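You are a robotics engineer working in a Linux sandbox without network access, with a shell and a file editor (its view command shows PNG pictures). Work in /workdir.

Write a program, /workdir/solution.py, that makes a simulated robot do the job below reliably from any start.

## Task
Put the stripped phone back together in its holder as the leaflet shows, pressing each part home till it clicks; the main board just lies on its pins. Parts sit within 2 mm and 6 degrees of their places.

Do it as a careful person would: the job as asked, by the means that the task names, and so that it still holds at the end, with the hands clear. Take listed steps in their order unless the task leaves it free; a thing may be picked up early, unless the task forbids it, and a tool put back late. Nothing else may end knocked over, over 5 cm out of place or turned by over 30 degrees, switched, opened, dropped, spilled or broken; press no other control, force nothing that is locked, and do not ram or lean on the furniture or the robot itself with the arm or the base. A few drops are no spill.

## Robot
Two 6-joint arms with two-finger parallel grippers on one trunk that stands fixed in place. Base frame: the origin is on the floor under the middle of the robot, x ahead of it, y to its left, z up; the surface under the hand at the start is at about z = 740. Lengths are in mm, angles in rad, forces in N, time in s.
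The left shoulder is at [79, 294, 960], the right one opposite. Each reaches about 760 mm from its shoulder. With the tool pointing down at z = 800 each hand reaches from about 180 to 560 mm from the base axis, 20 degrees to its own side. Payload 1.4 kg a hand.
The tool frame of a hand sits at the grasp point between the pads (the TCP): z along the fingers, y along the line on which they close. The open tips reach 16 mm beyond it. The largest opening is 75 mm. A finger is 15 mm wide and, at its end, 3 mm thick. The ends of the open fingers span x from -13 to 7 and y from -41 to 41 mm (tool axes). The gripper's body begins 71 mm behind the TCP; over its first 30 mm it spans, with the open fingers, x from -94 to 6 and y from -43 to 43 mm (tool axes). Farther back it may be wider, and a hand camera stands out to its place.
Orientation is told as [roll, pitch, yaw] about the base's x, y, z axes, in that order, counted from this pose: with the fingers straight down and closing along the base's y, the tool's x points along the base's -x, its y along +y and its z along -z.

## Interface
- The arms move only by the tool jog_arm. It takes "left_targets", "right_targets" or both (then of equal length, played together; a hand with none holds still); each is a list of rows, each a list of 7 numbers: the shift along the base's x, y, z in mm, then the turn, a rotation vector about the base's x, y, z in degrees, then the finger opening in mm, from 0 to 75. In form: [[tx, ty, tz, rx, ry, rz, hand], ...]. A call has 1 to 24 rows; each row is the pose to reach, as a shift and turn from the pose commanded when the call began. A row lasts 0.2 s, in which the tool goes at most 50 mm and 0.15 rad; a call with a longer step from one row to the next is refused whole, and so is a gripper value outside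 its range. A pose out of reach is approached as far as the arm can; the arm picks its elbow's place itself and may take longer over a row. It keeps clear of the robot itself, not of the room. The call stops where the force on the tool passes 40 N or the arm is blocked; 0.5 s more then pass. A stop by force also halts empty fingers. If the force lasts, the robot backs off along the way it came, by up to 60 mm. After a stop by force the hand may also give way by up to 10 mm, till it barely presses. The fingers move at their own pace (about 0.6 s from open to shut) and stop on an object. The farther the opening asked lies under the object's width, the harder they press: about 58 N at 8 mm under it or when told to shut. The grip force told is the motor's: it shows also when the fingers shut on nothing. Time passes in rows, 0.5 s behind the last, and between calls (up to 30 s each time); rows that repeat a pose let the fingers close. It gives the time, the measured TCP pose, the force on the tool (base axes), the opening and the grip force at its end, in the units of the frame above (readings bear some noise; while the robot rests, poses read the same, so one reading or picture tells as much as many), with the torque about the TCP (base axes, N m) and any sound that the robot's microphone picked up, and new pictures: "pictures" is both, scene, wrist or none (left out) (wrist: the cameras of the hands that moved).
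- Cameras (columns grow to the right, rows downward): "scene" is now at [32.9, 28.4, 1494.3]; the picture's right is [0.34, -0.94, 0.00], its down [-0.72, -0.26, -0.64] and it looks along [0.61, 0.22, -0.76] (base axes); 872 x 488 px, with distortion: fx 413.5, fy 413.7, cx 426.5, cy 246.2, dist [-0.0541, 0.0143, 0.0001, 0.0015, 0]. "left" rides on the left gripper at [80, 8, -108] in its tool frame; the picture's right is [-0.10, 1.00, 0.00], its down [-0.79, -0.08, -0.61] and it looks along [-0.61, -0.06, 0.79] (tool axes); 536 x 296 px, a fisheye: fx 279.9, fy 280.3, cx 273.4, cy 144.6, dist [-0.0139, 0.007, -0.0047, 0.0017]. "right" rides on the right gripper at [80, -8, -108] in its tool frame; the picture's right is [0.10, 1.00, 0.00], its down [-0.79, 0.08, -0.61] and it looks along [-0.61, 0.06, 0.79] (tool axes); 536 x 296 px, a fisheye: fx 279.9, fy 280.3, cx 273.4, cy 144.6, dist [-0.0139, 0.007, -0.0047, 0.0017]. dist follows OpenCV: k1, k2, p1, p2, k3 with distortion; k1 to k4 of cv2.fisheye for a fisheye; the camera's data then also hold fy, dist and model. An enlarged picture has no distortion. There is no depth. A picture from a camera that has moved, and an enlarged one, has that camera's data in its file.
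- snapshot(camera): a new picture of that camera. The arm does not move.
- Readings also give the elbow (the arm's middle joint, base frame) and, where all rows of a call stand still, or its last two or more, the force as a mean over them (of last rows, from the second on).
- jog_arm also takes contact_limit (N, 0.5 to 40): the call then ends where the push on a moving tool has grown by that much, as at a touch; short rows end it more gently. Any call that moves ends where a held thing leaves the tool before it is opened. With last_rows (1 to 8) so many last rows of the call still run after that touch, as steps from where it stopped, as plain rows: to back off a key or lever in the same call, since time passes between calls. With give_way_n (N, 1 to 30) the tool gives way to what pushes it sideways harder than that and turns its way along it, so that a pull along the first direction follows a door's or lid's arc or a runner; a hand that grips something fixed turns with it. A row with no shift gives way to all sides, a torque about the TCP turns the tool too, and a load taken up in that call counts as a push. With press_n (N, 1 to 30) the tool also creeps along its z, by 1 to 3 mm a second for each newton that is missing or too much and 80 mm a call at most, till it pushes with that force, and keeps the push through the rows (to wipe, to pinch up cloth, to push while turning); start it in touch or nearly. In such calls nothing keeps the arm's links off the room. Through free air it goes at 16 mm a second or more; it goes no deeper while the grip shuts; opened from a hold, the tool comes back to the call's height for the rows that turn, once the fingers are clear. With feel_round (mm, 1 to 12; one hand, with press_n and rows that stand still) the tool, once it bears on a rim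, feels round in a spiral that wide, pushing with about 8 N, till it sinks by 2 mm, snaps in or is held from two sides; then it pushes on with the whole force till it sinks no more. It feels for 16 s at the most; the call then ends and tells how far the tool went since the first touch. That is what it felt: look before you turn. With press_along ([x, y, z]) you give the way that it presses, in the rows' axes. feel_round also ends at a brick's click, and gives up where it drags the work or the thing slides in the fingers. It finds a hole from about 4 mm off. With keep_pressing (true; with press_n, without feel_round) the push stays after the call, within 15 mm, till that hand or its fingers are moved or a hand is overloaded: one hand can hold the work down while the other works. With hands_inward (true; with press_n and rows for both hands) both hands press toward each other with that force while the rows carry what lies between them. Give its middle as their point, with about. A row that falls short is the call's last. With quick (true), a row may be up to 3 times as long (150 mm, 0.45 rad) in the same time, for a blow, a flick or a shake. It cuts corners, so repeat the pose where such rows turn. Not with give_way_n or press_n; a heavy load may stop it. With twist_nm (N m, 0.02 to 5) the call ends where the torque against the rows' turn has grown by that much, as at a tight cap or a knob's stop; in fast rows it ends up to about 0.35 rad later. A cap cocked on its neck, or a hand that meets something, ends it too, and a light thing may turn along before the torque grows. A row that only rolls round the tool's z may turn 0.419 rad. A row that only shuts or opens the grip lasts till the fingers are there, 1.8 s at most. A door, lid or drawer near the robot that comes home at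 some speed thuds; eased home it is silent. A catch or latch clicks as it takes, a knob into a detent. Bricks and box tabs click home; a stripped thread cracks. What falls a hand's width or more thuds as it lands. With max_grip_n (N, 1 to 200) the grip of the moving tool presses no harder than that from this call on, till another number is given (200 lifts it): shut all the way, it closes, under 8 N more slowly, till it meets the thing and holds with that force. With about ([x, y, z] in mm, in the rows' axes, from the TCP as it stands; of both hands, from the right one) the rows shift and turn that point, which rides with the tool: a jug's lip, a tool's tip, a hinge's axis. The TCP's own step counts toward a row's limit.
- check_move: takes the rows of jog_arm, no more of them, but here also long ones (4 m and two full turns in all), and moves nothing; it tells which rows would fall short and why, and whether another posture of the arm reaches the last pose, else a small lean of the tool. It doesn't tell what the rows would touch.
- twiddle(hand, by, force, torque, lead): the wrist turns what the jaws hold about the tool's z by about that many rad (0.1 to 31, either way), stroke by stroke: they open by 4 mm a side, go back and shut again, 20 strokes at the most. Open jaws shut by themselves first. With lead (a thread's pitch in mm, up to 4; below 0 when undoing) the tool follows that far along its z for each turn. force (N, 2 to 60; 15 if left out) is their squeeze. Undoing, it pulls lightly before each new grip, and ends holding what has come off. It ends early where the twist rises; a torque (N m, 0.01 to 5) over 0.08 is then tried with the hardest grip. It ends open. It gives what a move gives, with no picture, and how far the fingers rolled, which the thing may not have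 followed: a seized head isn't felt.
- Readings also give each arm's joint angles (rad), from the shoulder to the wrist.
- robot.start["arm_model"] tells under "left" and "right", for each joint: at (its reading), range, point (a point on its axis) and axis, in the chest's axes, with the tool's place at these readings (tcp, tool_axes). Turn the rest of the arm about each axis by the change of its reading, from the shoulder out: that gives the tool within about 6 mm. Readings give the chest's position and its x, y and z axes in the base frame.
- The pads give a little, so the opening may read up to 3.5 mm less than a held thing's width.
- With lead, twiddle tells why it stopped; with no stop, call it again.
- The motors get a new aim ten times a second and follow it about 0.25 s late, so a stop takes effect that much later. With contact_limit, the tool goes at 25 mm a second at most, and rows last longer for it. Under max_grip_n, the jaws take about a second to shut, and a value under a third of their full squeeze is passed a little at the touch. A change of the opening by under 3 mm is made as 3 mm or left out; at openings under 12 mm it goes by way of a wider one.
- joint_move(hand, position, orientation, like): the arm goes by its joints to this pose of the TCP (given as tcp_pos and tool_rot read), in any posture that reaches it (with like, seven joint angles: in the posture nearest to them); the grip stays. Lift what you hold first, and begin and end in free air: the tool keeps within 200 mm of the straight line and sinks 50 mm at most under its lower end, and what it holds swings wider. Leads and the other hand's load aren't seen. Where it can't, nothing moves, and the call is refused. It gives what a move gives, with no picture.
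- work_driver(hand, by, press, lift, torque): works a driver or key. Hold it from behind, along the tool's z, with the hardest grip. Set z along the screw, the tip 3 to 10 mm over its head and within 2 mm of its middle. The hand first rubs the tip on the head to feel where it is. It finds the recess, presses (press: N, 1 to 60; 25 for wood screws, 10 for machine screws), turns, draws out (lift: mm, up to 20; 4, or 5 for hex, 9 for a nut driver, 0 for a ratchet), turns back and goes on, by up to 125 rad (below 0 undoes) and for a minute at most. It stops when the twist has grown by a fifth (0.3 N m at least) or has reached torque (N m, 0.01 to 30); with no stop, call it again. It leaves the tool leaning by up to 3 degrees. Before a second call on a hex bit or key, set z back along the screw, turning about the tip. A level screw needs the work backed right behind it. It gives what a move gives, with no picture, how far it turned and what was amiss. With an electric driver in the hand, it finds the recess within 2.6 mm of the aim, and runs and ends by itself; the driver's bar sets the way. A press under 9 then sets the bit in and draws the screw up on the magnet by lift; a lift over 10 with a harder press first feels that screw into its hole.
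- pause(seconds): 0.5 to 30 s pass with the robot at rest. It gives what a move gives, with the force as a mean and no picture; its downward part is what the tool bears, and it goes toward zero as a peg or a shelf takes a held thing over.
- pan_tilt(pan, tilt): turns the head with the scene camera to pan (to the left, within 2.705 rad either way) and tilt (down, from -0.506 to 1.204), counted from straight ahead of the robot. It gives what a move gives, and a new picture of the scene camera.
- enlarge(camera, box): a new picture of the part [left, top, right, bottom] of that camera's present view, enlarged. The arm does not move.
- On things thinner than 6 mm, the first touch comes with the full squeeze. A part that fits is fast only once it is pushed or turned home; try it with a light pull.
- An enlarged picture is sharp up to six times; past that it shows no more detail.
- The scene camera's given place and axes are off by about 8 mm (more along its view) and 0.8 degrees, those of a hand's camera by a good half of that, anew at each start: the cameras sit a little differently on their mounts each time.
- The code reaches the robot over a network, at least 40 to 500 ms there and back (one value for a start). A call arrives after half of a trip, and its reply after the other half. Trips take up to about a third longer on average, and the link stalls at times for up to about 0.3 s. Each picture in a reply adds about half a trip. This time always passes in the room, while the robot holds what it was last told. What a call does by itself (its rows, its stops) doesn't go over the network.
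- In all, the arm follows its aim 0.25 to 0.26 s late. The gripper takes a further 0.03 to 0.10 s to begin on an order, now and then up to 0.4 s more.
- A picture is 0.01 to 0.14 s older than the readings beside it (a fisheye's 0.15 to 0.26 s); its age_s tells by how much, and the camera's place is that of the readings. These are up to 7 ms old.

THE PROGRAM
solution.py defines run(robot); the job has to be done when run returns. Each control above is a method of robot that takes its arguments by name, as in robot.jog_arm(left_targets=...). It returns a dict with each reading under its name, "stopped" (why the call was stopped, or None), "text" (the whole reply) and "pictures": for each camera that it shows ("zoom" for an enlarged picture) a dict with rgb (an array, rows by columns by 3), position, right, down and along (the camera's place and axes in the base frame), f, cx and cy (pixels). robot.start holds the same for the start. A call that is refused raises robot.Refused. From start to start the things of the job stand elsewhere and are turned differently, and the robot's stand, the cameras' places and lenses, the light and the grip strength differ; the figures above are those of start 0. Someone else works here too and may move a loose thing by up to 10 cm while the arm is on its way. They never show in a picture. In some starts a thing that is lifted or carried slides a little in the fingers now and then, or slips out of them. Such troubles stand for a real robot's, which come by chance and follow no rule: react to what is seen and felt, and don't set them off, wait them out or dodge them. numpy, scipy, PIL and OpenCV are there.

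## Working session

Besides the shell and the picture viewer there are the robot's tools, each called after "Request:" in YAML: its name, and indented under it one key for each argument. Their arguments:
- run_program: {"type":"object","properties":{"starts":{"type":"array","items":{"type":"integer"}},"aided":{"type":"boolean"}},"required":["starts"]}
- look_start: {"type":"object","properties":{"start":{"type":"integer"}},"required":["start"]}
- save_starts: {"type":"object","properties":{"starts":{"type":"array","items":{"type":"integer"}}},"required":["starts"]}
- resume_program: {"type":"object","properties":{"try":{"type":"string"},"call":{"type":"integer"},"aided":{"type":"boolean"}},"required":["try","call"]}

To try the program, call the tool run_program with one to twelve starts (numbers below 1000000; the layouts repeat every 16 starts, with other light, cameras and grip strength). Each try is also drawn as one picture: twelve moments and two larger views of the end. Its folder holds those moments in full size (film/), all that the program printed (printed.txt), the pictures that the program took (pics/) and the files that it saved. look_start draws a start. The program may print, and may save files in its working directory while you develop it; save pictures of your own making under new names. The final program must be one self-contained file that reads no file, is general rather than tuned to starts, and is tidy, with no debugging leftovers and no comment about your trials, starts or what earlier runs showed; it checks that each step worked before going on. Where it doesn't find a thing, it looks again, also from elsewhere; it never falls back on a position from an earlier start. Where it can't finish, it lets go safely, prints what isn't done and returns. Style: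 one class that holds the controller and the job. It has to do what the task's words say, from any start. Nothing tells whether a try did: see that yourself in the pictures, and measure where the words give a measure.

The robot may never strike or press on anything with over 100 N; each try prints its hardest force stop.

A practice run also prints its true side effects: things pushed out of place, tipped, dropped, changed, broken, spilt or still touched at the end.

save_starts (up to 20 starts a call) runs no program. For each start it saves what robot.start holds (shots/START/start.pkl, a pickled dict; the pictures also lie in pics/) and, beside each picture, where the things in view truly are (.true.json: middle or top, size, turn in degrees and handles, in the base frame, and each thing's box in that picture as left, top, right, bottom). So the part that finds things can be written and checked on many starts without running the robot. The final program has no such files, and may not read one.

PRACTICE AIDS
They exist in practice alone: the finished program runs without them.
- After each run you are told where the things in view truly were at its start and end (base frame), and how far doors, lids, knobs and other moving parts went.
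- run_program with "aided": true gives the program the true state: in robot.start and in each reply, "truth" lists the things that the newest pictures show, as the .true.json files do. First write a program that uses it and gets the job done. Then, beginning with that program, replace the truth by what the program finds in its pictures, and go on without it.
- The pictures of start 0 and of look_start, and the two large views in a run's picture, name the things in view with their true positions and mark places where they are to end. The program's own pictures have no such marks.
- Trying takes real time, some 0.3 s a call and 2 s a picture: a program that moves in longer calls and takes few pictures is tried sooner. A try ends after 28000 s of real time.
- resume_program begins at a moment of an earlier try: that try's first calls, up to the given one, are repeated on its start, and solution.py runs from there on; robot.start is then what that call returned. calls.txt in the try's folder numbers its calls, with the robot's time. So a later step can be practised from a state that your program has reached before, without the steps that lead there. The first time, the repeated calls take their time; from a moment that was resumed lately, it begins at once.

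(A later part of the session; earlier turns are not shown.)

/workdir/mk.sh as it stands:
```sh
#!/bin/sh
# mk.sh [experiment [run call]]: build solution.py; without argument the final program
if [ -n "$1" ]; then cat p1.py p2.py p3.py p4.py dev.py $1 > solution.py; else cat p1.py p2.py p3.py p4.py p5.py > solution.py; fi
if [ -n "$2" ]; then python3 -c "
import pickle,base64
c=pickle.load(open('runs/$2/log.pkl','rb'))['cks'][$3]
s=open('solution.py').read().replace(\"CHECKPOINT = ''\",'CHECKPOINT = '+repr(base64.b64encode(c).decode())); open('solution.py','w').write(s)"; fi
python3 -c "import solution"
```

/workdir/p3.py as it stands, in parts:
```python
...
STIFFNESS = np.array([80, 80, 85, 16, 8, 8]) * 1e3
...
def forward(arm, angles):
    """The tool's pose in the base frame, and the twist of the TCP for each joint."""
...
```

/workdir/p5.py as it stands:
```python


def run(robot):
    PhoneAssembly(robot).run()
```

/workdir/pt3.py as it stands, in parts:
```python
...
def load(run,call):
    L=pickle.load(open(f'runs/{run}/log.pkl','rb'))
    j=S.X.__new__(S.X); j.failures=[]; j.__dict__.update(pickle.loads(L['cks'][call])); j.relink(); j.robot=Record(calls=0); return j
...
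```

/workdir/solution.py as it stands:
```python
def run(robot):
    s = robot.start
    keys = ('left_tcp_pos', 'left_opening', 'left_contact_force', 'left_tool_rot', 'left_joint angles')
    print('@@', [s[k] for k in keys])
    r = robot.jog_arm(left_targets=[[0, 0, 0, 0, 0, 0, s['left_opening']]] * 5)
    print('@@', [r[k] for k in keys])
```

Request:
resume_program:
  try: "045_start123"
  call: 125

```text
start 123: the program ran to its end; ended at 182 s after 1 calls; force stops 0; side effects: none; picture: runs/051_start123/film.png
truly, at the start (base frame, mm): main board middle [464.0, 155.0, 756.0], turned -80.0 degrees; processor shield middle [535.0, 80.0, 756.0], turned -58.0 degrees; camera unit middle [595.0, 80.0, 758.0], turned -108.0 degrees; earpiece unit middle [600.0, -130.0, 757.0], turned -78.0 degrees; charging port unit middle [540.0, -133.0, 757.0], turned -160.0 degrees; loudspeaker unit middle [480.0, -130.0, 757.0], turned -65.0 degrees; vibration motor middle [475.0, 80.0, 757.0], turned -90.0 degrees; slim battery middle [560.0, -210.0, 757.0], turned -106.0 degrees; back cover middle [578.0, 165.0, 751.0], turned -90.0 degrees; clamped phone frame middle [530.0, -25.0, 765.0], turned -90.0 degrees; beige job board middle [530.0, -25.0, 748.0], turned -90.0 degrees
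truly, at the end (base frame, mm): main board middle [464.0, 155.0, 756.0], turned -80.0 degrees; processor shield middle [535.0, 80.0, 756.0], turned -58.0 degrees; camera unit middle [581.0, -10.0, 782.0], turned -91.0 degrees; earpiece unit middle [584.0, -38.0, 780.0], turned -90.0 degrees; charging port unit middle [540.0, -133.0, 757.0], turned -160.0 degrees; loudspeaker unit middle [480.0, -130.0, 757.0], turned -65.0 degrees; vibration motor middle [475.0, 80.0, 757.0], turned -90.0 degrees; slim battery middle [560.0, -210.0, 757.0], turned -106.0 degrees; back cover middle [578.0, 165.0, 751.0], turned -90.0 degrees; clamped phone frame middle [530.0, -25.0, 765.0], turned -90.0 degrees; beige job board middle [530.0, -25.0, 748.0], turned -90.0 degrees; rugged phone leaflet middle [774.0, -124.0, 873.0], turned -92.0 degrees
@@ [[578.1, -10.5, 808.8], 25.9, [8.3, -6.2, 0.0], [-0.061, -0.592, 0.056], [0.581, 1.183, 0.0, 0.726, 0.705, 1.857, 0.541]]
@@ [[578.0, -10.6, 808.7], 25.9, [6.7, -5.0, -0.9], [-0.061, -0.592, 0.056], [0.581, 1.182, 0.0, 0.728, 0.705, 1.857, 0.541]]
```

Request:
resume_program:
  try: "045_start123"
  call: 126

```text
start 123: the program ran to its end; ended at 184 s after 1 calls; force stops 0; side effects: rp ear is still touched; picture: runs/052_start123/film.png
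truly, at the start (base frame, mm): main board middle [464.0, 155.0, 756.0], turned -80.0 degrees; processor shield middle [535.0, 80.0, 756.0], turned -58.0 degrees; camera unit middle [595.0, 80.0, 758.0], turned -108.0 degrees; earpiece unit middle [600.0, -130.0, 757.0], turned -78.0 degrees; charging port unit middle [540.0, -133.0, 757.0], turned -160.0 degrees; loudspeaker unit middle [480.0, -130.0, 757.0], turned -65.0 degrees; vibration motor middle [475.0, 80.0, 757.0], turned -90.0 degrees; slim battery middle [560.0, -210.0, 757.0], turned -106.0 degrees; back cover middle [578.0, 165.0, 751.0], turned -90.0 degrees; clamped phone frame middle [530.0, -25.0, 765.0], turned -90.0 degrees; beige job board middle [530.0, -25.0, 748.0], turned -90.0 degrees
truly, at the end (base frame, mm): main board middle [464.0, 155.0, 756.0], turned -80.0 degrees; processor shield middle [535.0, 80.0, 756.0], turned -58.0 degrees; camera unit middle [581.0, -10.0, 782.0], turned -91.0 degrees; earpiece unit middle [584.0, -38.0, 780.0], turned -90.0 degrees; charging port unit middle [540.0, -133.0, 757.0], turned -160.0 degrees; loudspeaker unit middle [480.0, -130.0, 757.0], turned -65.0 degrees; vibration motor middle [475.0, 80.0, 757.0], turned -90.0 degrees; slim battery middle [560.0, -210.0, 757.0], turned -106.0 degrees; back cover middle [578.0, 165.0, 751.0], turned -90.0 degrees; clamped phone frame middle [530.0, -25.0, 765.0], turned -90.0 degrees; beige job board middle [530.0, -25.0, 748.0], turned -90.0 degrees; rugged phone leaflet middle [774.0, -124.0, 873.0], turned -92.0 degrees
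@@ [[575.7, -9.5, 803.0], 60.1, [7.2, -5.4, 0.9], [-0.052, -0.583, 0.05], [0.583, 1.183, 0.0, 0.744, 0.696, 1.857, 0.541]]
@@ [[575.7, -9.5, 803.0], 60.1, [6.6, -4.9, -0.1], [-0.052, -0.583, 0.05], [0.583, 1.183, 0.0, 0.744, 0.696, 1.857, 0.541]]
```

```bash
cd /workdir; ./mk.sh; cat > dr1.py <<'EOF'
import pickle,glob,sys,numpy as np
from solution import *
np.set_printoptions(precision=3,suppress=True,linewidth=200)
for f in sorted(glob.glob('runs/04[34]_*/log.pkl')):
    D=pickle.load(open(f,'rb')); L=D['log']; cks=D['cks']
    out=[]
    for n in sorted(cks):
        if n<5: continue
        d=pickle.loads(cks[n]); r=d['reading']
        row=[]
        for a in d['arms']:
            if a.name+'_contact_force' not in r: continue
            tool,J=forward(a,a.angles)
            w=np.r_[r[a.name+'_contact_force'],np.array(r[a.name+'_torque'])*1e3]
            off=a.angles-J.T@w/STIFFNESS-a.command
            row.append((a.name,off,a.angles[2]))
        out.append((n,row))
    s=f.split('/')[1]
    for k,name in enumerate(('left','right')):
        O=np.array([row[k][1] for n,row in out]); E=np.array([row[k][2] for n,row in out])
        print(s,name,'elbow off pct',np.percentile(O[:,2],[0,10,50,90,100]),'shoulder',np.percentile(O[:,1],[0,50,100]),'min elbow',E.min().round(2), 'low',d['arms'][k].low[2].round(2))
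EOF
python3 dr1.py; sed -n 30,60p p3.py
```

```text
043_start0 left elbow off pct [-0.013 -0.011 -0.005  0.01   0.027] shoulder [-0.025 -0.004  0.02 ] min elbow 0.68 low 0.38
043_start0 right elbow off pct [-0.013 -0.009 -0.002  0.006  0.015] shoulder [-0.01  -0.005  0.044] min elbow 0.73 low 0.38
043_start1 left elbow off pct [-0.021 -0.008 -0.     0.011  0.03 ] shoulder [-0.045 -0.001  0.038] min elbow 0.64 low 0.38
043_start1 right elbow off pct [-0.022 -0.011 -0.002  0.004  0.01 ] shoulder [-0.038 -0.003  0.008] min elbow 0.61 low 0.38
043_start12 left elbow off pct [-0.025 -0.012 -0.002  0.007  0.021] shoulder [-0.044 -0.004  0.025] min elbow 0.58 low 0.38
043_start12 right elbow off pct [-0.024 -0.006  0.004  0.012  0.032] shoulder [-0.05  -0.004  0.02 ] min elbow 0.75 low 0.38
043_start14 left elbow off pct [-0.011 -0.007  0.001  0.008  0.023] shoulder [-0.016 -0.006  0.014] min elbow 0.76 low 0.38
043_start14 right elbow off pct [-0.027 -0.009  0.     0.016  0.025] shoulder [-0.044 -0.002  0.052] min elbow 0.71 low 0.38
043_start2 left elbow off pct [-0.019 -0.007 -0.002  0.007  0.035] shoulder [-0.049 -0.002  0.024] min elbow 0.62 low 0.38
043_start2 right elbow off pct [-0.026 -0.01  -0.     0.006  0.026] shoulder [-0.036 -0.005  0.027] min elbow 0.76 low 0.38
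043_start3 left elbow off pct [-0.019 -0.008 -0.001  0.008  0.021] shoulder [-0.048 -0.005  0.017] min elbow 0.72 low 0.38
043_start3 right elbow off pct [-0.018 -0.008 -0.002  0.006  0.031] shoulder [-0.012 -0.004  0.029] min elbow 0.75 low 0.38
043_start4 left elbow off pct [-0.014 -0.013 -0.001  0.008  0.013] shoulder [-0.058 -0.005  0.015] min elbow 0.79 low 0.38
043_start4 right elbow off pct [-0.035 -0.008  0.     0.014  0.02 ] shoulder [-0.011  0.001  0.029] min elbow 0.64 low 0.38
043_start5 left elbow off pct [-0.022 -0.006 -0.001  0.006  0.023] shoulder [-0.053 -0.007  0.034] min elbow 0.7 low 0.38
043_start5 right elbow off pct [-0.023 -0.003  0.001  0.01   0.024] shoulder [-0.056 -0.007  0.026] min elbow 0.83 low 0.38
043_start7 left elbow off pct [-0.024 -0.007  0.004  0.011  0.029] shoulder [-0.053 -0.006  0.022] min elbow 0.7 low 0.38
043_start7 right elbow off pct [-0.017 -0.01  -0.     0.011  0.035] shoulder [-0.043 -0.006  0.03 ] min elbow 0.67 low 0.38
043_start9 left elbow off pct [-0.038 -0.014 -0.002  0.009  0.029] shoulder [-0.027 -0.006  0.023] min elbow 0.71 low 0.38
043_start9 right elbow off pct [-0.024 -0.009 -0.002  0.012  0.024] shoulder [-0.013 -0.003  0.024] min elbow 0.78 low 0.38
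044_start0 left elbow off pct [-0.012 -0.004  0.003  0.009  0.037] shoulder [-0.031 -0.004  0.035] min elbow 0.64 low 0.38
044_start0 right elbow off pct [-0.027 -0.009 -0.001  0.007  0.02 ] shoulder [-0.032 -0.004  0.046] min elbow 0.65 low 0.38
044_start10 left elbow off pct [-0.02  -0.01  -0.002  0.007  0.033] shoulder [-0.035 -0.006  0.025] min elbow 0.64 low 0.38
044_start10 right elbow off pct [-0.006 -0.003  0.001  0.008  0.026] shoulder [-0.015 -0.006  0.024] min elbow 0.73 low 0.38
044_start11 left elbow off pct [-0.017 -0.009 -0.001  0.016  0.031] shoulder [-0.028 -0.004  0.025] min elbow 0.7 low 0.38
044_start11 right elbow off pct [-0.023 -0.009 -0.001  0.01   0.019] shoulder [-0.046 -0.006  0.028] min elbow 0.83 low 0.38
044_start13 left elbow off pct [-0.026 -0.014 -0.004  0.002  0.009] shoulder [-0.037 -0.002  0.015] min elbow 0.63 low 0.38
044_start13 right elbow off pct [-0.037 -0.009 -0.     0.006  0.032] shoulder [-0.034 -0.002  0.02 ] min elbow 0.65 low 0.38
044_start15 left elbow off pct [-0.034 -0.01  -0.002  0.005  0.021] shoulder [-0.042 -0.002  0.028] min elbow 0.69 low 0.38
044_start15 right elbow off pct [-0.018 -0.013 -0.003  0.004  0.024] shoulder [-0.022 -0.004  0.032] min elbow 0.76 low 0.38
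044_start16 left elbow off pct [-0.017 -0.009 -0.002  0.009  0.016] shoulder [-0.027 -0.002  0.014] min elbow 0.64 low 0.38
044_start16 right elbow off pct [-0.022 -0.007 -0.001  0.005  0.027] shoulder [-0.018  0.     0.026] min elbow 0.74 low 0.38
044_start17 left elbow off pct [-0.028 -0.009 -0.002  0.006  0.02 ] shoulder [-0.028 -0.004  0.028] min elbow 0.69 low 0.38
044_start17 right elbow off pct [-0.025 -0.007 -0.004 -0.     0.022] shoulder [-0.011 -0.003  0.009] min elbow 0.61 low 0.38
044_start20 left elbow off pct [-0.014 -0.007 -0.002  0.006  0.028] shoulder [-0.052 -0.005  0.022] min elbow 0.63 low 0.38
044_start20 right elbow off pct [-0.016 -0.009 -0.004  0.005  0.025] shoulder [-0.014 -0.005  0.041] min elbow 0.74 low 0.38
044_start3 left elbow off pct [-0.016 -0.009 -0.002  0.009  0.036] shoulder [-0.029 -0.004  0.026] min elbow 0.62 low 0.38
044_start3 right elbow off pct [-0.026 -0.004  0.001  0.008  0.022] shoulder [-0.013 -0.002  0.021] min elbow 0.73 low 0.38
044_start4 left elbow off pct [-0.026 -0.014 -0.004  0.009  0.039] shoulder [-0.055 -0.004  0.018] min elbow 0.66 low 0.38
044_start4 right elbow off pct [-0.021 -0.008  0.002  0.016  0.041] shoulder [-0.015 -0.006  0.03 ] min elbow 0.74 low 0.38
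044_start6 left elbow off pct [-0.045 -0.01  -0.004  0.006  0.03 ] shoulder [-0.036 -0.006  0.021] min elbow 0.54 low 0.38
044_start6 right elbow off pct [-0.02  -0.008 -0.001  0.013  0.033] shoulder [-0.017 -0.006  0.025] min elbow 0.65 low 0.38
044_start8 left elbow off pct [-0.027 -0.013  0.001  0.006  0.041] shoulder [-0.049 -0.005  0.026] min elbow 0.57 low 0.38
044_start8 right elbow off pct [-0.032 -0.008 -0.001  0.008  0.027] shoulder [-0.035 -0.005  0.025] min elbow 0.67 low 0.38
    return np.append(end[:3, 3] - start[:3, 3], twist_of(end @ inv(start))[3:])


def backward(arm, target, angles=(0.3, 0.8, 1.3, 0.8, 1.57, 0)):
    """The joint angles for a pose in the base frame, or None."""
    angles, weights = np.array(angles, float), np.repeat([1, 200], 3)
    misses = []
    for _ in range(40):
        tool, jacobian = forward(arm, angles)
        error, jacobian = weights * shift_and_turn(tool, target), jacobian * weights[:, None]
        if norm(error) < 0.01:
            return angles
        misses.append(norm(error))
        if len(misses) > 8 and misses[-1] > 0.9 * misses[-4]:
            break
        step = solve(jacobian.T @ jacobian + 20 * np.eye(6), jacobian.T @ error)
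        angles = angles + step * min(1, 0.4 / np.abs(step).max())
        angles[2] = max(angles[2], 0.05)
    return None


def leeway(arm, angles):
    """How far the joints are from the ends of their working range; the elbow needs three times as much."""
    if angles is None:
        return -1.0
    return (np.minimum(angles - arm.low, arm.high - angles) / [1, 1, 3, 1, 1, 1]).min()


def tool_read(reading, name):
    turn = Rotation.from_euler("xyz", reading[name + "_tool_rot"]).as_matrix() @ np.diag([-1, 1, -1])
    return axes_at(turn.T, reading[name + "_tcp_pos"])
```

```bash
cd /workdir; cp solution.py solution_v12.py; cat > stub.py <<'EOF'
def run(robot):
    s = robot.start
    keys = ('left_tcp_pos', 'left_opening', 'left_contact_force', 'left_tool_rot', 'left_joint angles')
    print('@@', [s[k] for k in keys]); print(s['text'][-500:])
    r = s
    for i in range(3):
        r = robot.joint_move(hand='left', position=r['left_tcp_pos'], orientation=r['left_tool_rot'], like=r['left_joint angles'])
        print('@@', [r[k] for k in keys])
        r = robot.jog_arm(left_targets=[[0, 0, 0, 0, 0, 0, s['left_opening']]] * 5)
        print('@@', [r[k] for k in keys], r.get('left_mean force'))
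EOF
cp stub.py solution.py
```

```text
(no output)
```

Request:
resume_program:
  try: "045_start123"
  call: 125

```text
start 123: the program ran to its end; ended at 188 s after 6 calls; force stops 0; side effects: none; picture: runs/053_start123/film.png
truly, at the start (base frame, mm): main board middle [464.0, 155.0, 756.0], turned -80.0 degrees; processor shield middle [535.0, 80.0, 756.0], turned -58.0 degrees; camera unit middle [595.0, 80.0, 758.0], turned -108.0 degrees; earpiece unit middle [600.0, -130.0, 757.0], turned -78.0 degrees; charging port unit middle [540.0, -133.0, 757.0], turned -160.0 degrees; loudspeaker unit middle [480.0, -130.0, 757.0], turned -65.0 degrees; vibration motor middle [475.0, 80.0, 757.0], turned -90.0 degrees; slim battery middle [560.0, -210.0, 757.0], turned -106.0 degrees; back cover middle [578.0, 165.0, 751.0], turned -90.0 degrees; clamped phone frame middle [530.0, -25.0, 765.0], turned -90.0 degrees; beige job board middle [530.0, -25.0, 748.0], turned -90.0 degrees
truly, at the end (base frame, mm): main board middle [464.0, 155.0, 756.0], turned -80.0 degrees; processor shield middle [535.0, 80.0, 756.0], turned -58.0 degrees; camera unit middle [581.0, -10.0, 782.0], turned -91.0 degrees; earpiece unit middle [584.0, -38.0, 780.0], turned -90.0 degrees; charging port unit middle [540.0, -133.0, 757.0], turned -160.0 degrees; loudspeaker unit middle [480.0, -130.0, 757.0], turned -65.0 degrees; vibration motor middle [475.0, 80.0, 757.0], turned -90.0 degrees; slim battery middle [560.0, -210.0, 757.0], turned -106.0 degrees; back cover middle [578.0, 165.0, 751.0], turned -90.0 degrees; clamped phone frame middle [530.0, -25.0, 765.0], turned -90.0 degrees; beige job board middle [530.0, -25.0, 748.0], turned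 -90.0 degrees; rugged phone leaflet middle [774.0, -124.0, 873.0], turned -92.0 degrees
@@ [[578.1, -10.5, 808.8], 25.9, [8.3, -6.2, 0.0], [-0.061, -0.592, 0.056], [0.581, 1.183, 0.0, 0.726, 0.705, 1.857, 0.541]]
1060.1]
right_tcp_pos: [299.0, -388.5, 973.9]
right_tool_rot: [-0.025, -0.056, 0.0]
right_contact_force: [-1.9, -0.7, -0.2]
right_torque: [-0.05, -0.03, -0.02]
right_opening: 11.9
right_gripper_force: 0.1
right_joint angles: [-0.3, 0.037, 0.0, 1.805, 1.239, 1.578, -0.298]
right_elbow: [89.1, -308.9, 1223.9]
left joints allow a turn about the tool's z of: [2.618, -1.396]
chest position: [-0.1, 0.0, 960.1]
chest axes: [[1.0, 0.0, 0.0], [0.0, 1.0, 0.0], [0.0, 0.0, 1.0]]
head pan, tilt: [0.0, 0.969]
@@ [[577.4, -10.7, 807.6], 25.9, [-1.8, 0.1, 0.3], [-0.059, -0.59, 0.054], [0.583, 1.183, 0.0, 0.73, 0.703, 1.857, 0.541]]
@@ [[577.4, -10.7, 807.6], 25.9, [-0.1, 0.1, -0.4], [-0.059, -0.59, 0.054], [0.583, 1.183, 0.0, 0.73, 0.703, 1.857, 0.541]] [-1.15, 0.92, 0.09]
@@ [[577.4, -11.0, 807.6], 25.9, [3.1, -2.1, 0.0], [-0.059, -0.59, 0.054], [0.583, 1.183, 0.0, 0.73, 0.703, 1.857, 0.541]]
@@ [[577.4, -10.9, 807.6], 25.9, [3.0, -2.2, -0.3], [-0.059, -0.59, 0.054], [0.583, 1.183, 0.0, 0.73, 0.703, 1.857, 0.541]] [2.96, -2.14, 0.5]
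@@ [[577.3, -10.9, 807.5], 25.9, [2.1, -2.1, 0.2], [-0.059, -0.59, 0.054], [0.583, 1.183, 0.0, 0.73, 0.703, 1.857, 0.541]]
@@ [[577.3, -10.9, 807.5], 25.9, [1.9, -1.7, 1.0], [-0.057, -0.59, 0.054], [0.583, 1.183, 0.0, 0.73, 0.703, 1.857, 0.541]] [2.97, -1.96, 0.15]
```

```bash
cd /workdir; cat > stub.py <<'EOF'
def run(robot):
    s = robot.start
    keys = ('left_tcp_pos', 'left_opening', 'left_contact_force', 'left_joint angles', 'stopped')
    print('@@', [s[k] for k in keys])
    print([l for l in s['text'].split('\n') if not l.startswith(('left_', 'right_', 'chest', 'head', 'time'))])
EOF
cp stub.py solution.py
```

```text
(no output)
```

Request:
resume_program:
  try: "045_start123"
  call: 103

```text
start 123: the program ran to its end; ended at 158 s after 0 calls; force stops 0; side effects: rp camera is still touched; picture: runs/054_start123/film.png
truly, at the start (base frame, mm): main board middle [464.0, 155.0, 756.0], turned -80.0 degrees; processor shield middle [535.0, 80.0, 756.0], turned -58.0 degrees; camera unit middle [595.0, 80.0, 758.0], turned -108.0 degrees; earpiece unit middle [600.0, -130.0, 757.0], turned -78.0 degrees; charging port unit middle [540.0, -133.0, 757.0], turned -160.0 degrees; loudspeaker unit middle [480.0, -130.0, 757.0], turned -65.0 degrees; vibration motor middle [475.0, 80.0, 757.0], turned -90.0 degrees; slim battery middle [560.0, -210.0, 757.0], turned -106.0 degrees; back cover middle [578.0, 165.0, 751.0], turned -90.0 degrees; clamped phone frame middle [530.0, -25.0, 765.0], turned -90.0 degrees; beige job board middle [530.0, -25.0, 748.0], turned -90.0 degrees
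truly, at the end (base frame, mm): main board middle [464.0, 155.0, 756.0], turned -80.0 degrees; processor shield middle [535.0, 80.0, 756.0], turned -58.0 degrees; camera unit middle [586.0, -17.0, 801.0], turned -90.0 degrees; earpiece unit middle [584.0, -38.0, 780.0], turned -90.0 degrees; charging port unit middle [540.0, -133.0, 757.0], turned -160.0 degrees; loudspeaker unit middle [480.0, -130.0, 757.0], turned -65.0 degrees; vibration motor middle [475.0, 80.0, 757.0], turned -90.0 degrees; slim battery middle [560.0, -210.0, 757.0], turned -106.0 degrees; back cover middle [578.0, 165.0, 751.0], turned -90.0 degrees; clamped phone frame middle [530.0, -25.0, 765.0], turned -90.0 degrees; beige job board middle [530.0, -25.0, 748.0], turned -90.0 degrees; rugged phone leaflet middle [774.0, -124.0, 873.0], turned -92.0 degrees
@@ [[581.1, -18.1, 819.6], 16.9, [-2.0, 1.2, 0.5], [0.583, 1.161, 0.0, 0.738, 0.675, 1.829, 0.506], None]
["left joints allow a turn about the tool's z of: [2.618, -1.571]"]
```

Request:
resume_program:
  try: "045_start123"
  call: 120

```text
start 123: the program ran to its end; ended at 174 s after 0 calls; force stops 0; side effects: rp camera is still touched; picture: runs/055_start123/film.png
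truly, at the start (base frame, mm): main board middle [464.0, 155.0, 756.0], turned -80.0 degrees; processor shield middle [535.0, 80.0, 756.0], turned -58.0 degrees; camera unit middle [595.0, 80.0, 758.0], turned -108.0 degrees; earpiece unit middle [600.0, -130.0, 757.0], turned -78.0 degrees; charging port unit middle [540.0, -133.0, 757.0], turned -160.0 degrees; loudspeaker unit middle [480.0, -130.0, 757.0], turned -65.0 degrees; vibration motor middle [475.0, 80.0, 757.0], turned -90.0 degrees; slim battery middle [560.0, -210.0, 757.0], turned -106.0 degrees; back cover middle [578.0, 165.0, 751.0], turned -90.0 degrees; clamped phone frame middle [530.0, -25.0, 765.0], turned -90.0 degrees; beige job board middle [530.0, -25.0, 748.0], turned -90.0 degrees
truly, at the end (base frame, mm): main board middle [464.0, 155.0, 756.0], turned -80.0 degrees; processor shield middle [535.0, 80.0, 756.0], turned -58.0 degrees; camera unit middle [582.0, -10.0, 788.0], turned -88.0 degrees; earpiece unit middle [584.0, -38.0, 780.0], turned -90.0 degrees; charging port unit middle [540.0, -133.0, 757.0], turned -160.0 degrees; loudspeaker unit middle [480.0, -130.0, 757.0], turned -65.0 degrees; vibration motor middle [475.0, 80.0, 757.0], turned -90.0 degrees; slim battery middle [560.0, -210.0, 757.0], turned -106.0 degrees; back cover middle [578.0, 165.0, 751.0], turned -90.0 degrees; clamped phone frame middle [530.0, -25.0, 765.0], turned -90.0 degrees; beige job board middle [530.0, -25.0, 748.0], turned -90.0 degrees; rugged phone leaflet middle [774.0, -124.0, 873.0], turned -92.0 degrees
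@@ [[578.3, -11.6, 806.6], 16.9, [5.7, -4.2, 0.8], [0.583, 1.196, 0.0, 0.707, 0.716, 1.857, 0.548], None]
["left joints allow a turn about the tool's z of: [2.618, -1.396]"]
```

Request:
resume_program:
  try: "045_start123"
  call: 121

```text
start 123: the program ran to its end; ended at 177 s after 0 calls; force stops 0; side effects: rp camera is still touched; picture: runs/056_start123/film.png
truly, at the start (base frame, mm): main board middle [464.0, 155.0, 756.0], turned -80.0 degrees; processor shield middle [535.0, 80.0, 756.0], turned -58.0 degrees; camera unit middle [595.0, 80.0, 758.0], turned -108.0 degrees; earpiece unit middle [600.0, -130.0, 757.0], turned -78.0 degrees; charging port unit middle [540.0, -133.0, 757.0], turned -160.0 degrees; loudspeaker unit middle [480.0, -130.0, 757.0], turned -65.0 degrees; vibration motor middle [475.0, 80.0, 757.0], turned -90.0 degrees; slim battery middle [560.0, -210.0, 757.0], turned -106.0 degrees; back cover middle [578.0, 165.0, 751.0], turned -90.0 degrees; clamped phone frame middle [530.0, -25.0, 765.0], turned -90.0 degrees; beige job board middle [530.0, -25.0, 748.0], turned -90.0 degrees
truly, at the end (base frame, mm): main board middle [464.0, 155.0, 756.0], turned -80.0 degrees; processor shield middle [535.0, 80.0, 756.0], turned -58.0 degrees; camera unit middle [581.0, -10.0, 782.0], turned -88.0 degrees; earpiece unit middle [584.0, -38.0, 780.0], turned -90.0 degrees; charging port unit middle [540.0, -133.0, 757.0], turned -160.0 degrees; loudspeaker unit middle [480.0, -130.0, 757.0], turned -65.0 degrees; vibration motor middle [475.0, 80.0, 757.0], turned -90.0 degrees; slim battery middle [560.0, -210.0, 757.0], turned -106.0 degrees; back cover middle [578.0, 165.0, 751.0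], turned -90.0 degrees; clamped phone frame middle [530.0, -25.0, 765.0], turned -90.0 degrees; beige job board middle [530.0, -25.0, 748.0], turned -90.0 degrees; rugged phone leaflet middle [774.0, -124.0, 873.0], turned -92.0 degrees
@@ [[576.9, -10.7, 798.6], 16.9, [-11.7, 7.8, 4.3], [0.583, 1.21, 0.0, 0.71, 0.71, 1.857, 0.541], None]
["left joints allow a turn about the tool's z of: [2.618, -1.396]"]
```

Request:
resume_program:
  try: "045_start123"
  call: 122

```text
start 123: the program ran to its end; ended at 178 s after 0 calls; force stops 0; side effects: rp camera is still touched; picture: runs/057_start123/film.png
truly, at the start (base frame, mm): main board middle [464.0, 155.0, 756.0], turned -80.0 degrees; processor shield middle [535.0, 80.0, 756.0], turned -58.0 degrees; camera unit middle [595.0, 80.0, 758.0], turned -108.0 degrees; earpiece unit middle [600.0, -130.0, 757.0], turned -78.0 degrees; charging port unit middle [540.0, -133.0, 757.0], turned -160.0 degrees; loudspeaker unit middle [480.0, -130.0, 757.0], turned -65.0 degrees; vibration motor middle [475.0, 80.0, 757.0], turned -90.0 degrees; slim battery middle [560.0, -210.0, 757.0], turned -106.0 degrees; back cover middle [578.0, 165.0, 751.0], turned -90.0 degrees; clamped phone frame middle [530.0, -25.0, 765.0], turned -90.0 degrees; beige job board middle [530.0, -25.0, 748.0], turned -90.0 degrees
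truly, at the end (base frame, mm): main board middle [464.0, 155.0, 756.0], turned -80.0 degrees; processor shield middle [535.0, 80.0, 756.0], turned -58.0 degrees; camera unit middle [581.0, -10.0, 782.0], turned -88.0 degrees; earpiece unit middle [584.0, -38.0, 780.0], turned -90.0 degrees; charging port unit middle [540.0, -133.0, 757.0], turned -160.0 degrees; loudspeaker unit middle [480.0, -130.0, 757.0], turned -65.0 degrees; vibration motor middle [475.0, 80.0, 757.0], turned -90.0 degrees; slim battery middle [560.0, -210.0, 757.0], turned -106.0 degrees; back cover middle [578.0, 165.0, 751.0], turned -90.0 degrees; clamped phone frame middle [530.0, -25.0, 765.0], turned -90.0 degrees; beige job board middle [530.0, -25.0, 748.0], turned -90.0 degrees; rugged phone leaflet middle [774.0, -124.0, 873.0], turned -92.0 degrees
@@ [[577.2, -11.2, 800.2], 16.9, [-1.4, 0.5, 1.7], [0.583, 1.208, 0.0, 0.705, 0.714, 1.857, 0.541], None]
["left joints allow a turn about the tool's z of: [2.618, -1.396]"]
```

```bash
cd /workdir; cp solution_v12.py solution.py; cat > dr2.py <<'EOF'
import pickle,glob,numpy as np
np.set_printoptions(precision=3,suppress=True,linewidth=200)
R=[]
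for f in sorted(glob.glob('runs/04[1-4]_*/log.pkl')):
    try: L=pickle.load(open(f,'rb'))['log']
    except Exception: continue
    last=None
    for n,(k,kw,r) in enumerate(L):
        if k=='jog_arm' and last is not None and not kw.get('quick'):
            for a in ('left','right'):
                if len(kw.get(a+'_targets',[]))==1:
                    d=np.array(r[a+'_joint angles'])-last[a+'_joint angles']
                    R.append((f.split('/')[1],n,a,d,r[a+'_joint angles'][3],r[a+'_contact_force'],last[a+'_contact_force']))
        if 'left_joint angles' in r: last=r
E=np.array([r[3][3] for r in R]); print(len(R),np.percentile(np.abs(E),[50,90,99,99.9,100]))
big=[r for r in R if abs(r[3][3])>0.0115]; print(len(big))
for r in big[:45]: print(*r)
EOF
python3 dr2.py
```

```text
7252 [0.    0.003 0.011 0.025 0.052]
65
041_start13 590 right [ 0.    -0.001  0.     0.016 -0.004  0.    -0.003] 0.796 [-1.5, -0.9, -0.4] [6.7, 5.3, 0.4]
041_start13 1813 right [-0.002 -0.002  0.     0.016 -0.007  0.    -0.002] 0.798 [-4.1, -2.8, -0.8] [6.7, 3.5, 0.7]
041_start13 2019 right [ 0.     0.002  0.     0.012 -0.005  0.     0.   ] 0.822 [4.0, 2.4, -0.3] [6.8, 4.3, 1.4]
041_start14 545 right [ 0.     0.     0.     0.014 -0.001  0.     0.   ] 0.782 [2.1, 1.9, -0.9] [4.4, 2.7, 0.4]
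041_start14 1157 right [ 0.     0.004  0.     0.019 -0.007  0.    -0.002] 0.476 [-2.3, -3.6, -1.0] [-6.8, -6.7, 1.2]
041_start14 1159 right [ 0.     0.012  0.    -0.052  0.029  0.    -0.002] 0.412 [0.0, 0.6, 1.1] [-6.5, -8.3, 0.8]
041_start14 1170 right [ 0.    -0.003  0.    -0.019  0.003  0.    -0.005] 0.478 [-3.0, -4.0, 1.3] [-5.0, -5.0, -0.1]
041_start14 1176 right [ 0.    -0.01   0.     0.023 -0.013  0.     0.   ] 0.461 [-4.2, -5.1, -0.8] [6.0, 5.4, 1.2]
041_start14 1180 right [-0.002 -0.011  0.     0.014 -0.007  0.     0.   ] 0.457 [1.1, 2.7, 1.7] [-1.7, -1.0, 7.4]
041_start14 1478 right [ 0.     0.     0.     0.019 -0.005  0.     0.   ] 0.689 [0.6, 0.3, -1.0] [9.1, 4.2, 0.3]
041_start14 1563 right [-0.001 -0.009  0.     0.012 -0.016 -0.001  0.   ] 0.569 [-8.5, -3.9, -1.2] [10.6, 5.8, -1.5]
041_start14 1570 right [ 0.    -0.007  0.     0.021 -0.01   0.     0.   ] 0.489 [-9.1, -3.4, -0.9] [7.2, 4.1, -0.2]
041_start14 1572 right [ 0.    -0.011  0.    -0.014  0.002  0.     0.   ] 0.475 [-5.3, -2.6, 0.1] [8.7, 4.1, 1.4]
041_start14 1575 right [ 0.    -0.005  0.     0.014 -0.007  0.     0.   ] 0.506 [-4.4, -2.4, 0.8] [8.8, 3.2, 0.8]
041_start14 1576 right [ 0.     0.007  0.    -0.017  0.005  0.     0.   ] 0.489 [6.3, 2.9, -0.4] [-4.4, -2.4, 0.8]
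041_start14 1577 right [ 0.    -0.009  0.     0.019 -0.008  0.     0.   ] 0.508 [-8.5, -3.3, -0.5] [6.3, 2.9, -0.4]
041_start14 1588 right [ 0.     0.003  0.     0.019 -0.007  0.     0.   ] 0.637 [7.6, 4.1, 0.1] [8.4, 4.4, -0.1]
041_start14 1589 right [ 0.     0.     0.     0.021 -0.005  0.002  0.   ] 0.658 [-0.4, 0.7, -0.3] [7.6, 4.1, 0.1]
041_start14 1637 right [ 0.     0.002  0.     0.024 -0.006  0.     0.   ] 0.733 [7.8, 2.7, 0.4] [6.2, 2.1, 1.4]
041_start14 1781 right [ 0.     0.002  0.     0.016 -0.007  0.     0.   ] 0.646 [4.3, 2.4, 0.4] [8.7, 4.2, 0.8]
041_start14 2021 right [-0.001 -0.002  0.     0.019 -0.003 -0.002  0.002] 0.74 [-4.1, -3.1, 0.3] [8.5, 5.8, 0.1]
041_start8 1698 right [-0.002 -0.007  0.     0.012 -0.007  0.001 -0.002] 0.705 [-1.7, 0.0, 1.2] [-8.8, -1.2, -0.2]
042_start0 223 left [ 0.001  0.01   0.    -0.019  0.014  0.     0.   ] 0.442 [-4.5, 3.9, -1.0] [-1.1, 1.2, -1.3]
042_start0 236 left [ 0.     0.003  0.    -0.026  0.011  0.     0.   ] 0.325 [-1.6, 0.5, 0.4] [1.2, -0.6, 0.7]
042_start0 241 left [ 0.     0.007  0.    -0.014  0.005  0.     0.001] 0.326 [3.0, -1.2, 1.2] [4.4, -3.1, 1.1]
042_start1 101 left [-0.002 -0.004  0.     0.014 -0.005  0.     0.   ] 0.703 [-7.6, 2.9, -0.9] [9.0, -3.1, 0.0]
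042_start1 105 left [ 0.    -0.004  0.     0.012 -0.002  0.     0.   ] 0.717 [-9.5, 2.7, -0.8] [5.4, -3.3, 0.2]
042_start1 107 left [ 0.    -0.003  0.     0.014 -0.002  0.     0.   ] 0.73 [-0.6, 0.1, -1.0] [7.4, -2.7, 1.1]
042_start10 203 right [-0.002 -0.005  0.     0.014 -0.007 -0.001  0.   ] 0.785 [-8.0, -5.5, -0.8] [3.5, 2.8, -0.2]
042_start13 734 right [ 0.    -0.003  0.     0.012 -0.007  0.     0.   ] 0.81 [-8.3, -5.1, -1.6] [6.3, 3.7, 2.1]
042_start15 258 left [ 0.    -0.001  0.    -0.014  0.004 -0.002  0.002] 0.466 [-0.5, -0.6, -0.7] [6.9, -2.4, -0.6]
042_start15 270 left [ 0.     0.001  0.    -0.013  0.002  0.     0.   ] 0.668 [-7.6, 2.4, 0.3] [-6.4, 2.6, -1.8]
042_start3 283 left [ 0.002  0.     0.     0.016 -0.009  0.     0.002] 0.773 [5.4, -2.7, 0.0] [8.4, -4.5, 0.9]
042_start4 64 left [-0.004 -0.002  0.     0.012 -0.002  0.     0.001] 0.949 [6.5, -1.8, 0.1] [-1.7, 1.4, 0.0]
042_start4 561 right [-0.002 -0.002  0.    -0.012  0.005 -0.002  0.   ] 0.833 [-11.2, -3.6, 1.2] [-5.7, -2.1, 5.8]
042_start4 604 right [-0.003 -0.001  0.    -0.015  0.009 -0.002 -0.002] 0.983 [-8.5, -3.9, -0.9] [-8.6, -3.6, 6.5]
042_start5 203 left [ 0.002  0.001  0.    -0.012  0.007  0.     0.   ] 0.665 [1.6, -1.3, 0.8] [-10.4, 2.9, 0.4]
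042_start5 217 left [ 0.    -0.003  0.     0.03  -0.013  0.002  0.   ] 0.691 [-9.0, 3.0, -1.0] [5.9, -3.0, 0.5]
042_start6 106 left [ 0.     0.     0.    -0.012  0.005  0.     0.   ] 0.738 [-2.2, 0.9, -0.6] [-6.3, 4.7, -0.2]
042_start6 113 left [ 0.     0.002  0.    -0.015  0.009  0.002  0.   ] 0.667 [3.3, -2.6, 1.3] [-4.7, 3.4, 1.3]
042_start6 576 right [ 0.     0.005  0.     0.03  -0.005  0.002  0.   ] 0.782 [8.2, 2.4, 0.2] [-10.5, -3.1, -1.5]
042_start6 697 left [-0.003  0.002  0.    -0.012  0.004  0.     0.   ] 0.913 [0.6, -1.6, -0.1] [-6.9, 5.3, -0.9]
043_start1 279 left [-0.002  0.007  0.     0.028 -0.011 -0.002  0.   ] 0.642 [1.2, 0.2, -0.7] [-11.5, 6.8, -0.4]
043_start1 532 left [ 0.     0.003  0.    -0.013  0.005  0.     0.   ] 0.771 [5.8, -4.0, 2.3] [-5.4, 5.0, -1.7]
043_start1 565 left [ 0.001  0.003  0.     0.013  0.003 -0.001  0.   ] 0.798 [4.7, -2.8, -0.7] [-8.4, 6.0, -2.0]
```

```bash
cd /workdir; ./mk.sh; cmp solution.py solution_v12.py; diff solution_v11.py solution.py; awk 'length>120{print FILENAME": "FNR}' solution.py
```

```text
1364a1365
>         self.lift(arm, self.corners(name, self.places[name])[:, 2].max() + 4)
1653a1655,1658
>         if self.reading[arm.name + "_gripper_force"] > 5:
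>             self.set_fingers(arm, self.width(arm) + 5)
>             self.lift(arm, self.lowest(arm, arm.angles) + 5)
>             raise Trouble("the fingers have caught it instead of closing over it")
```

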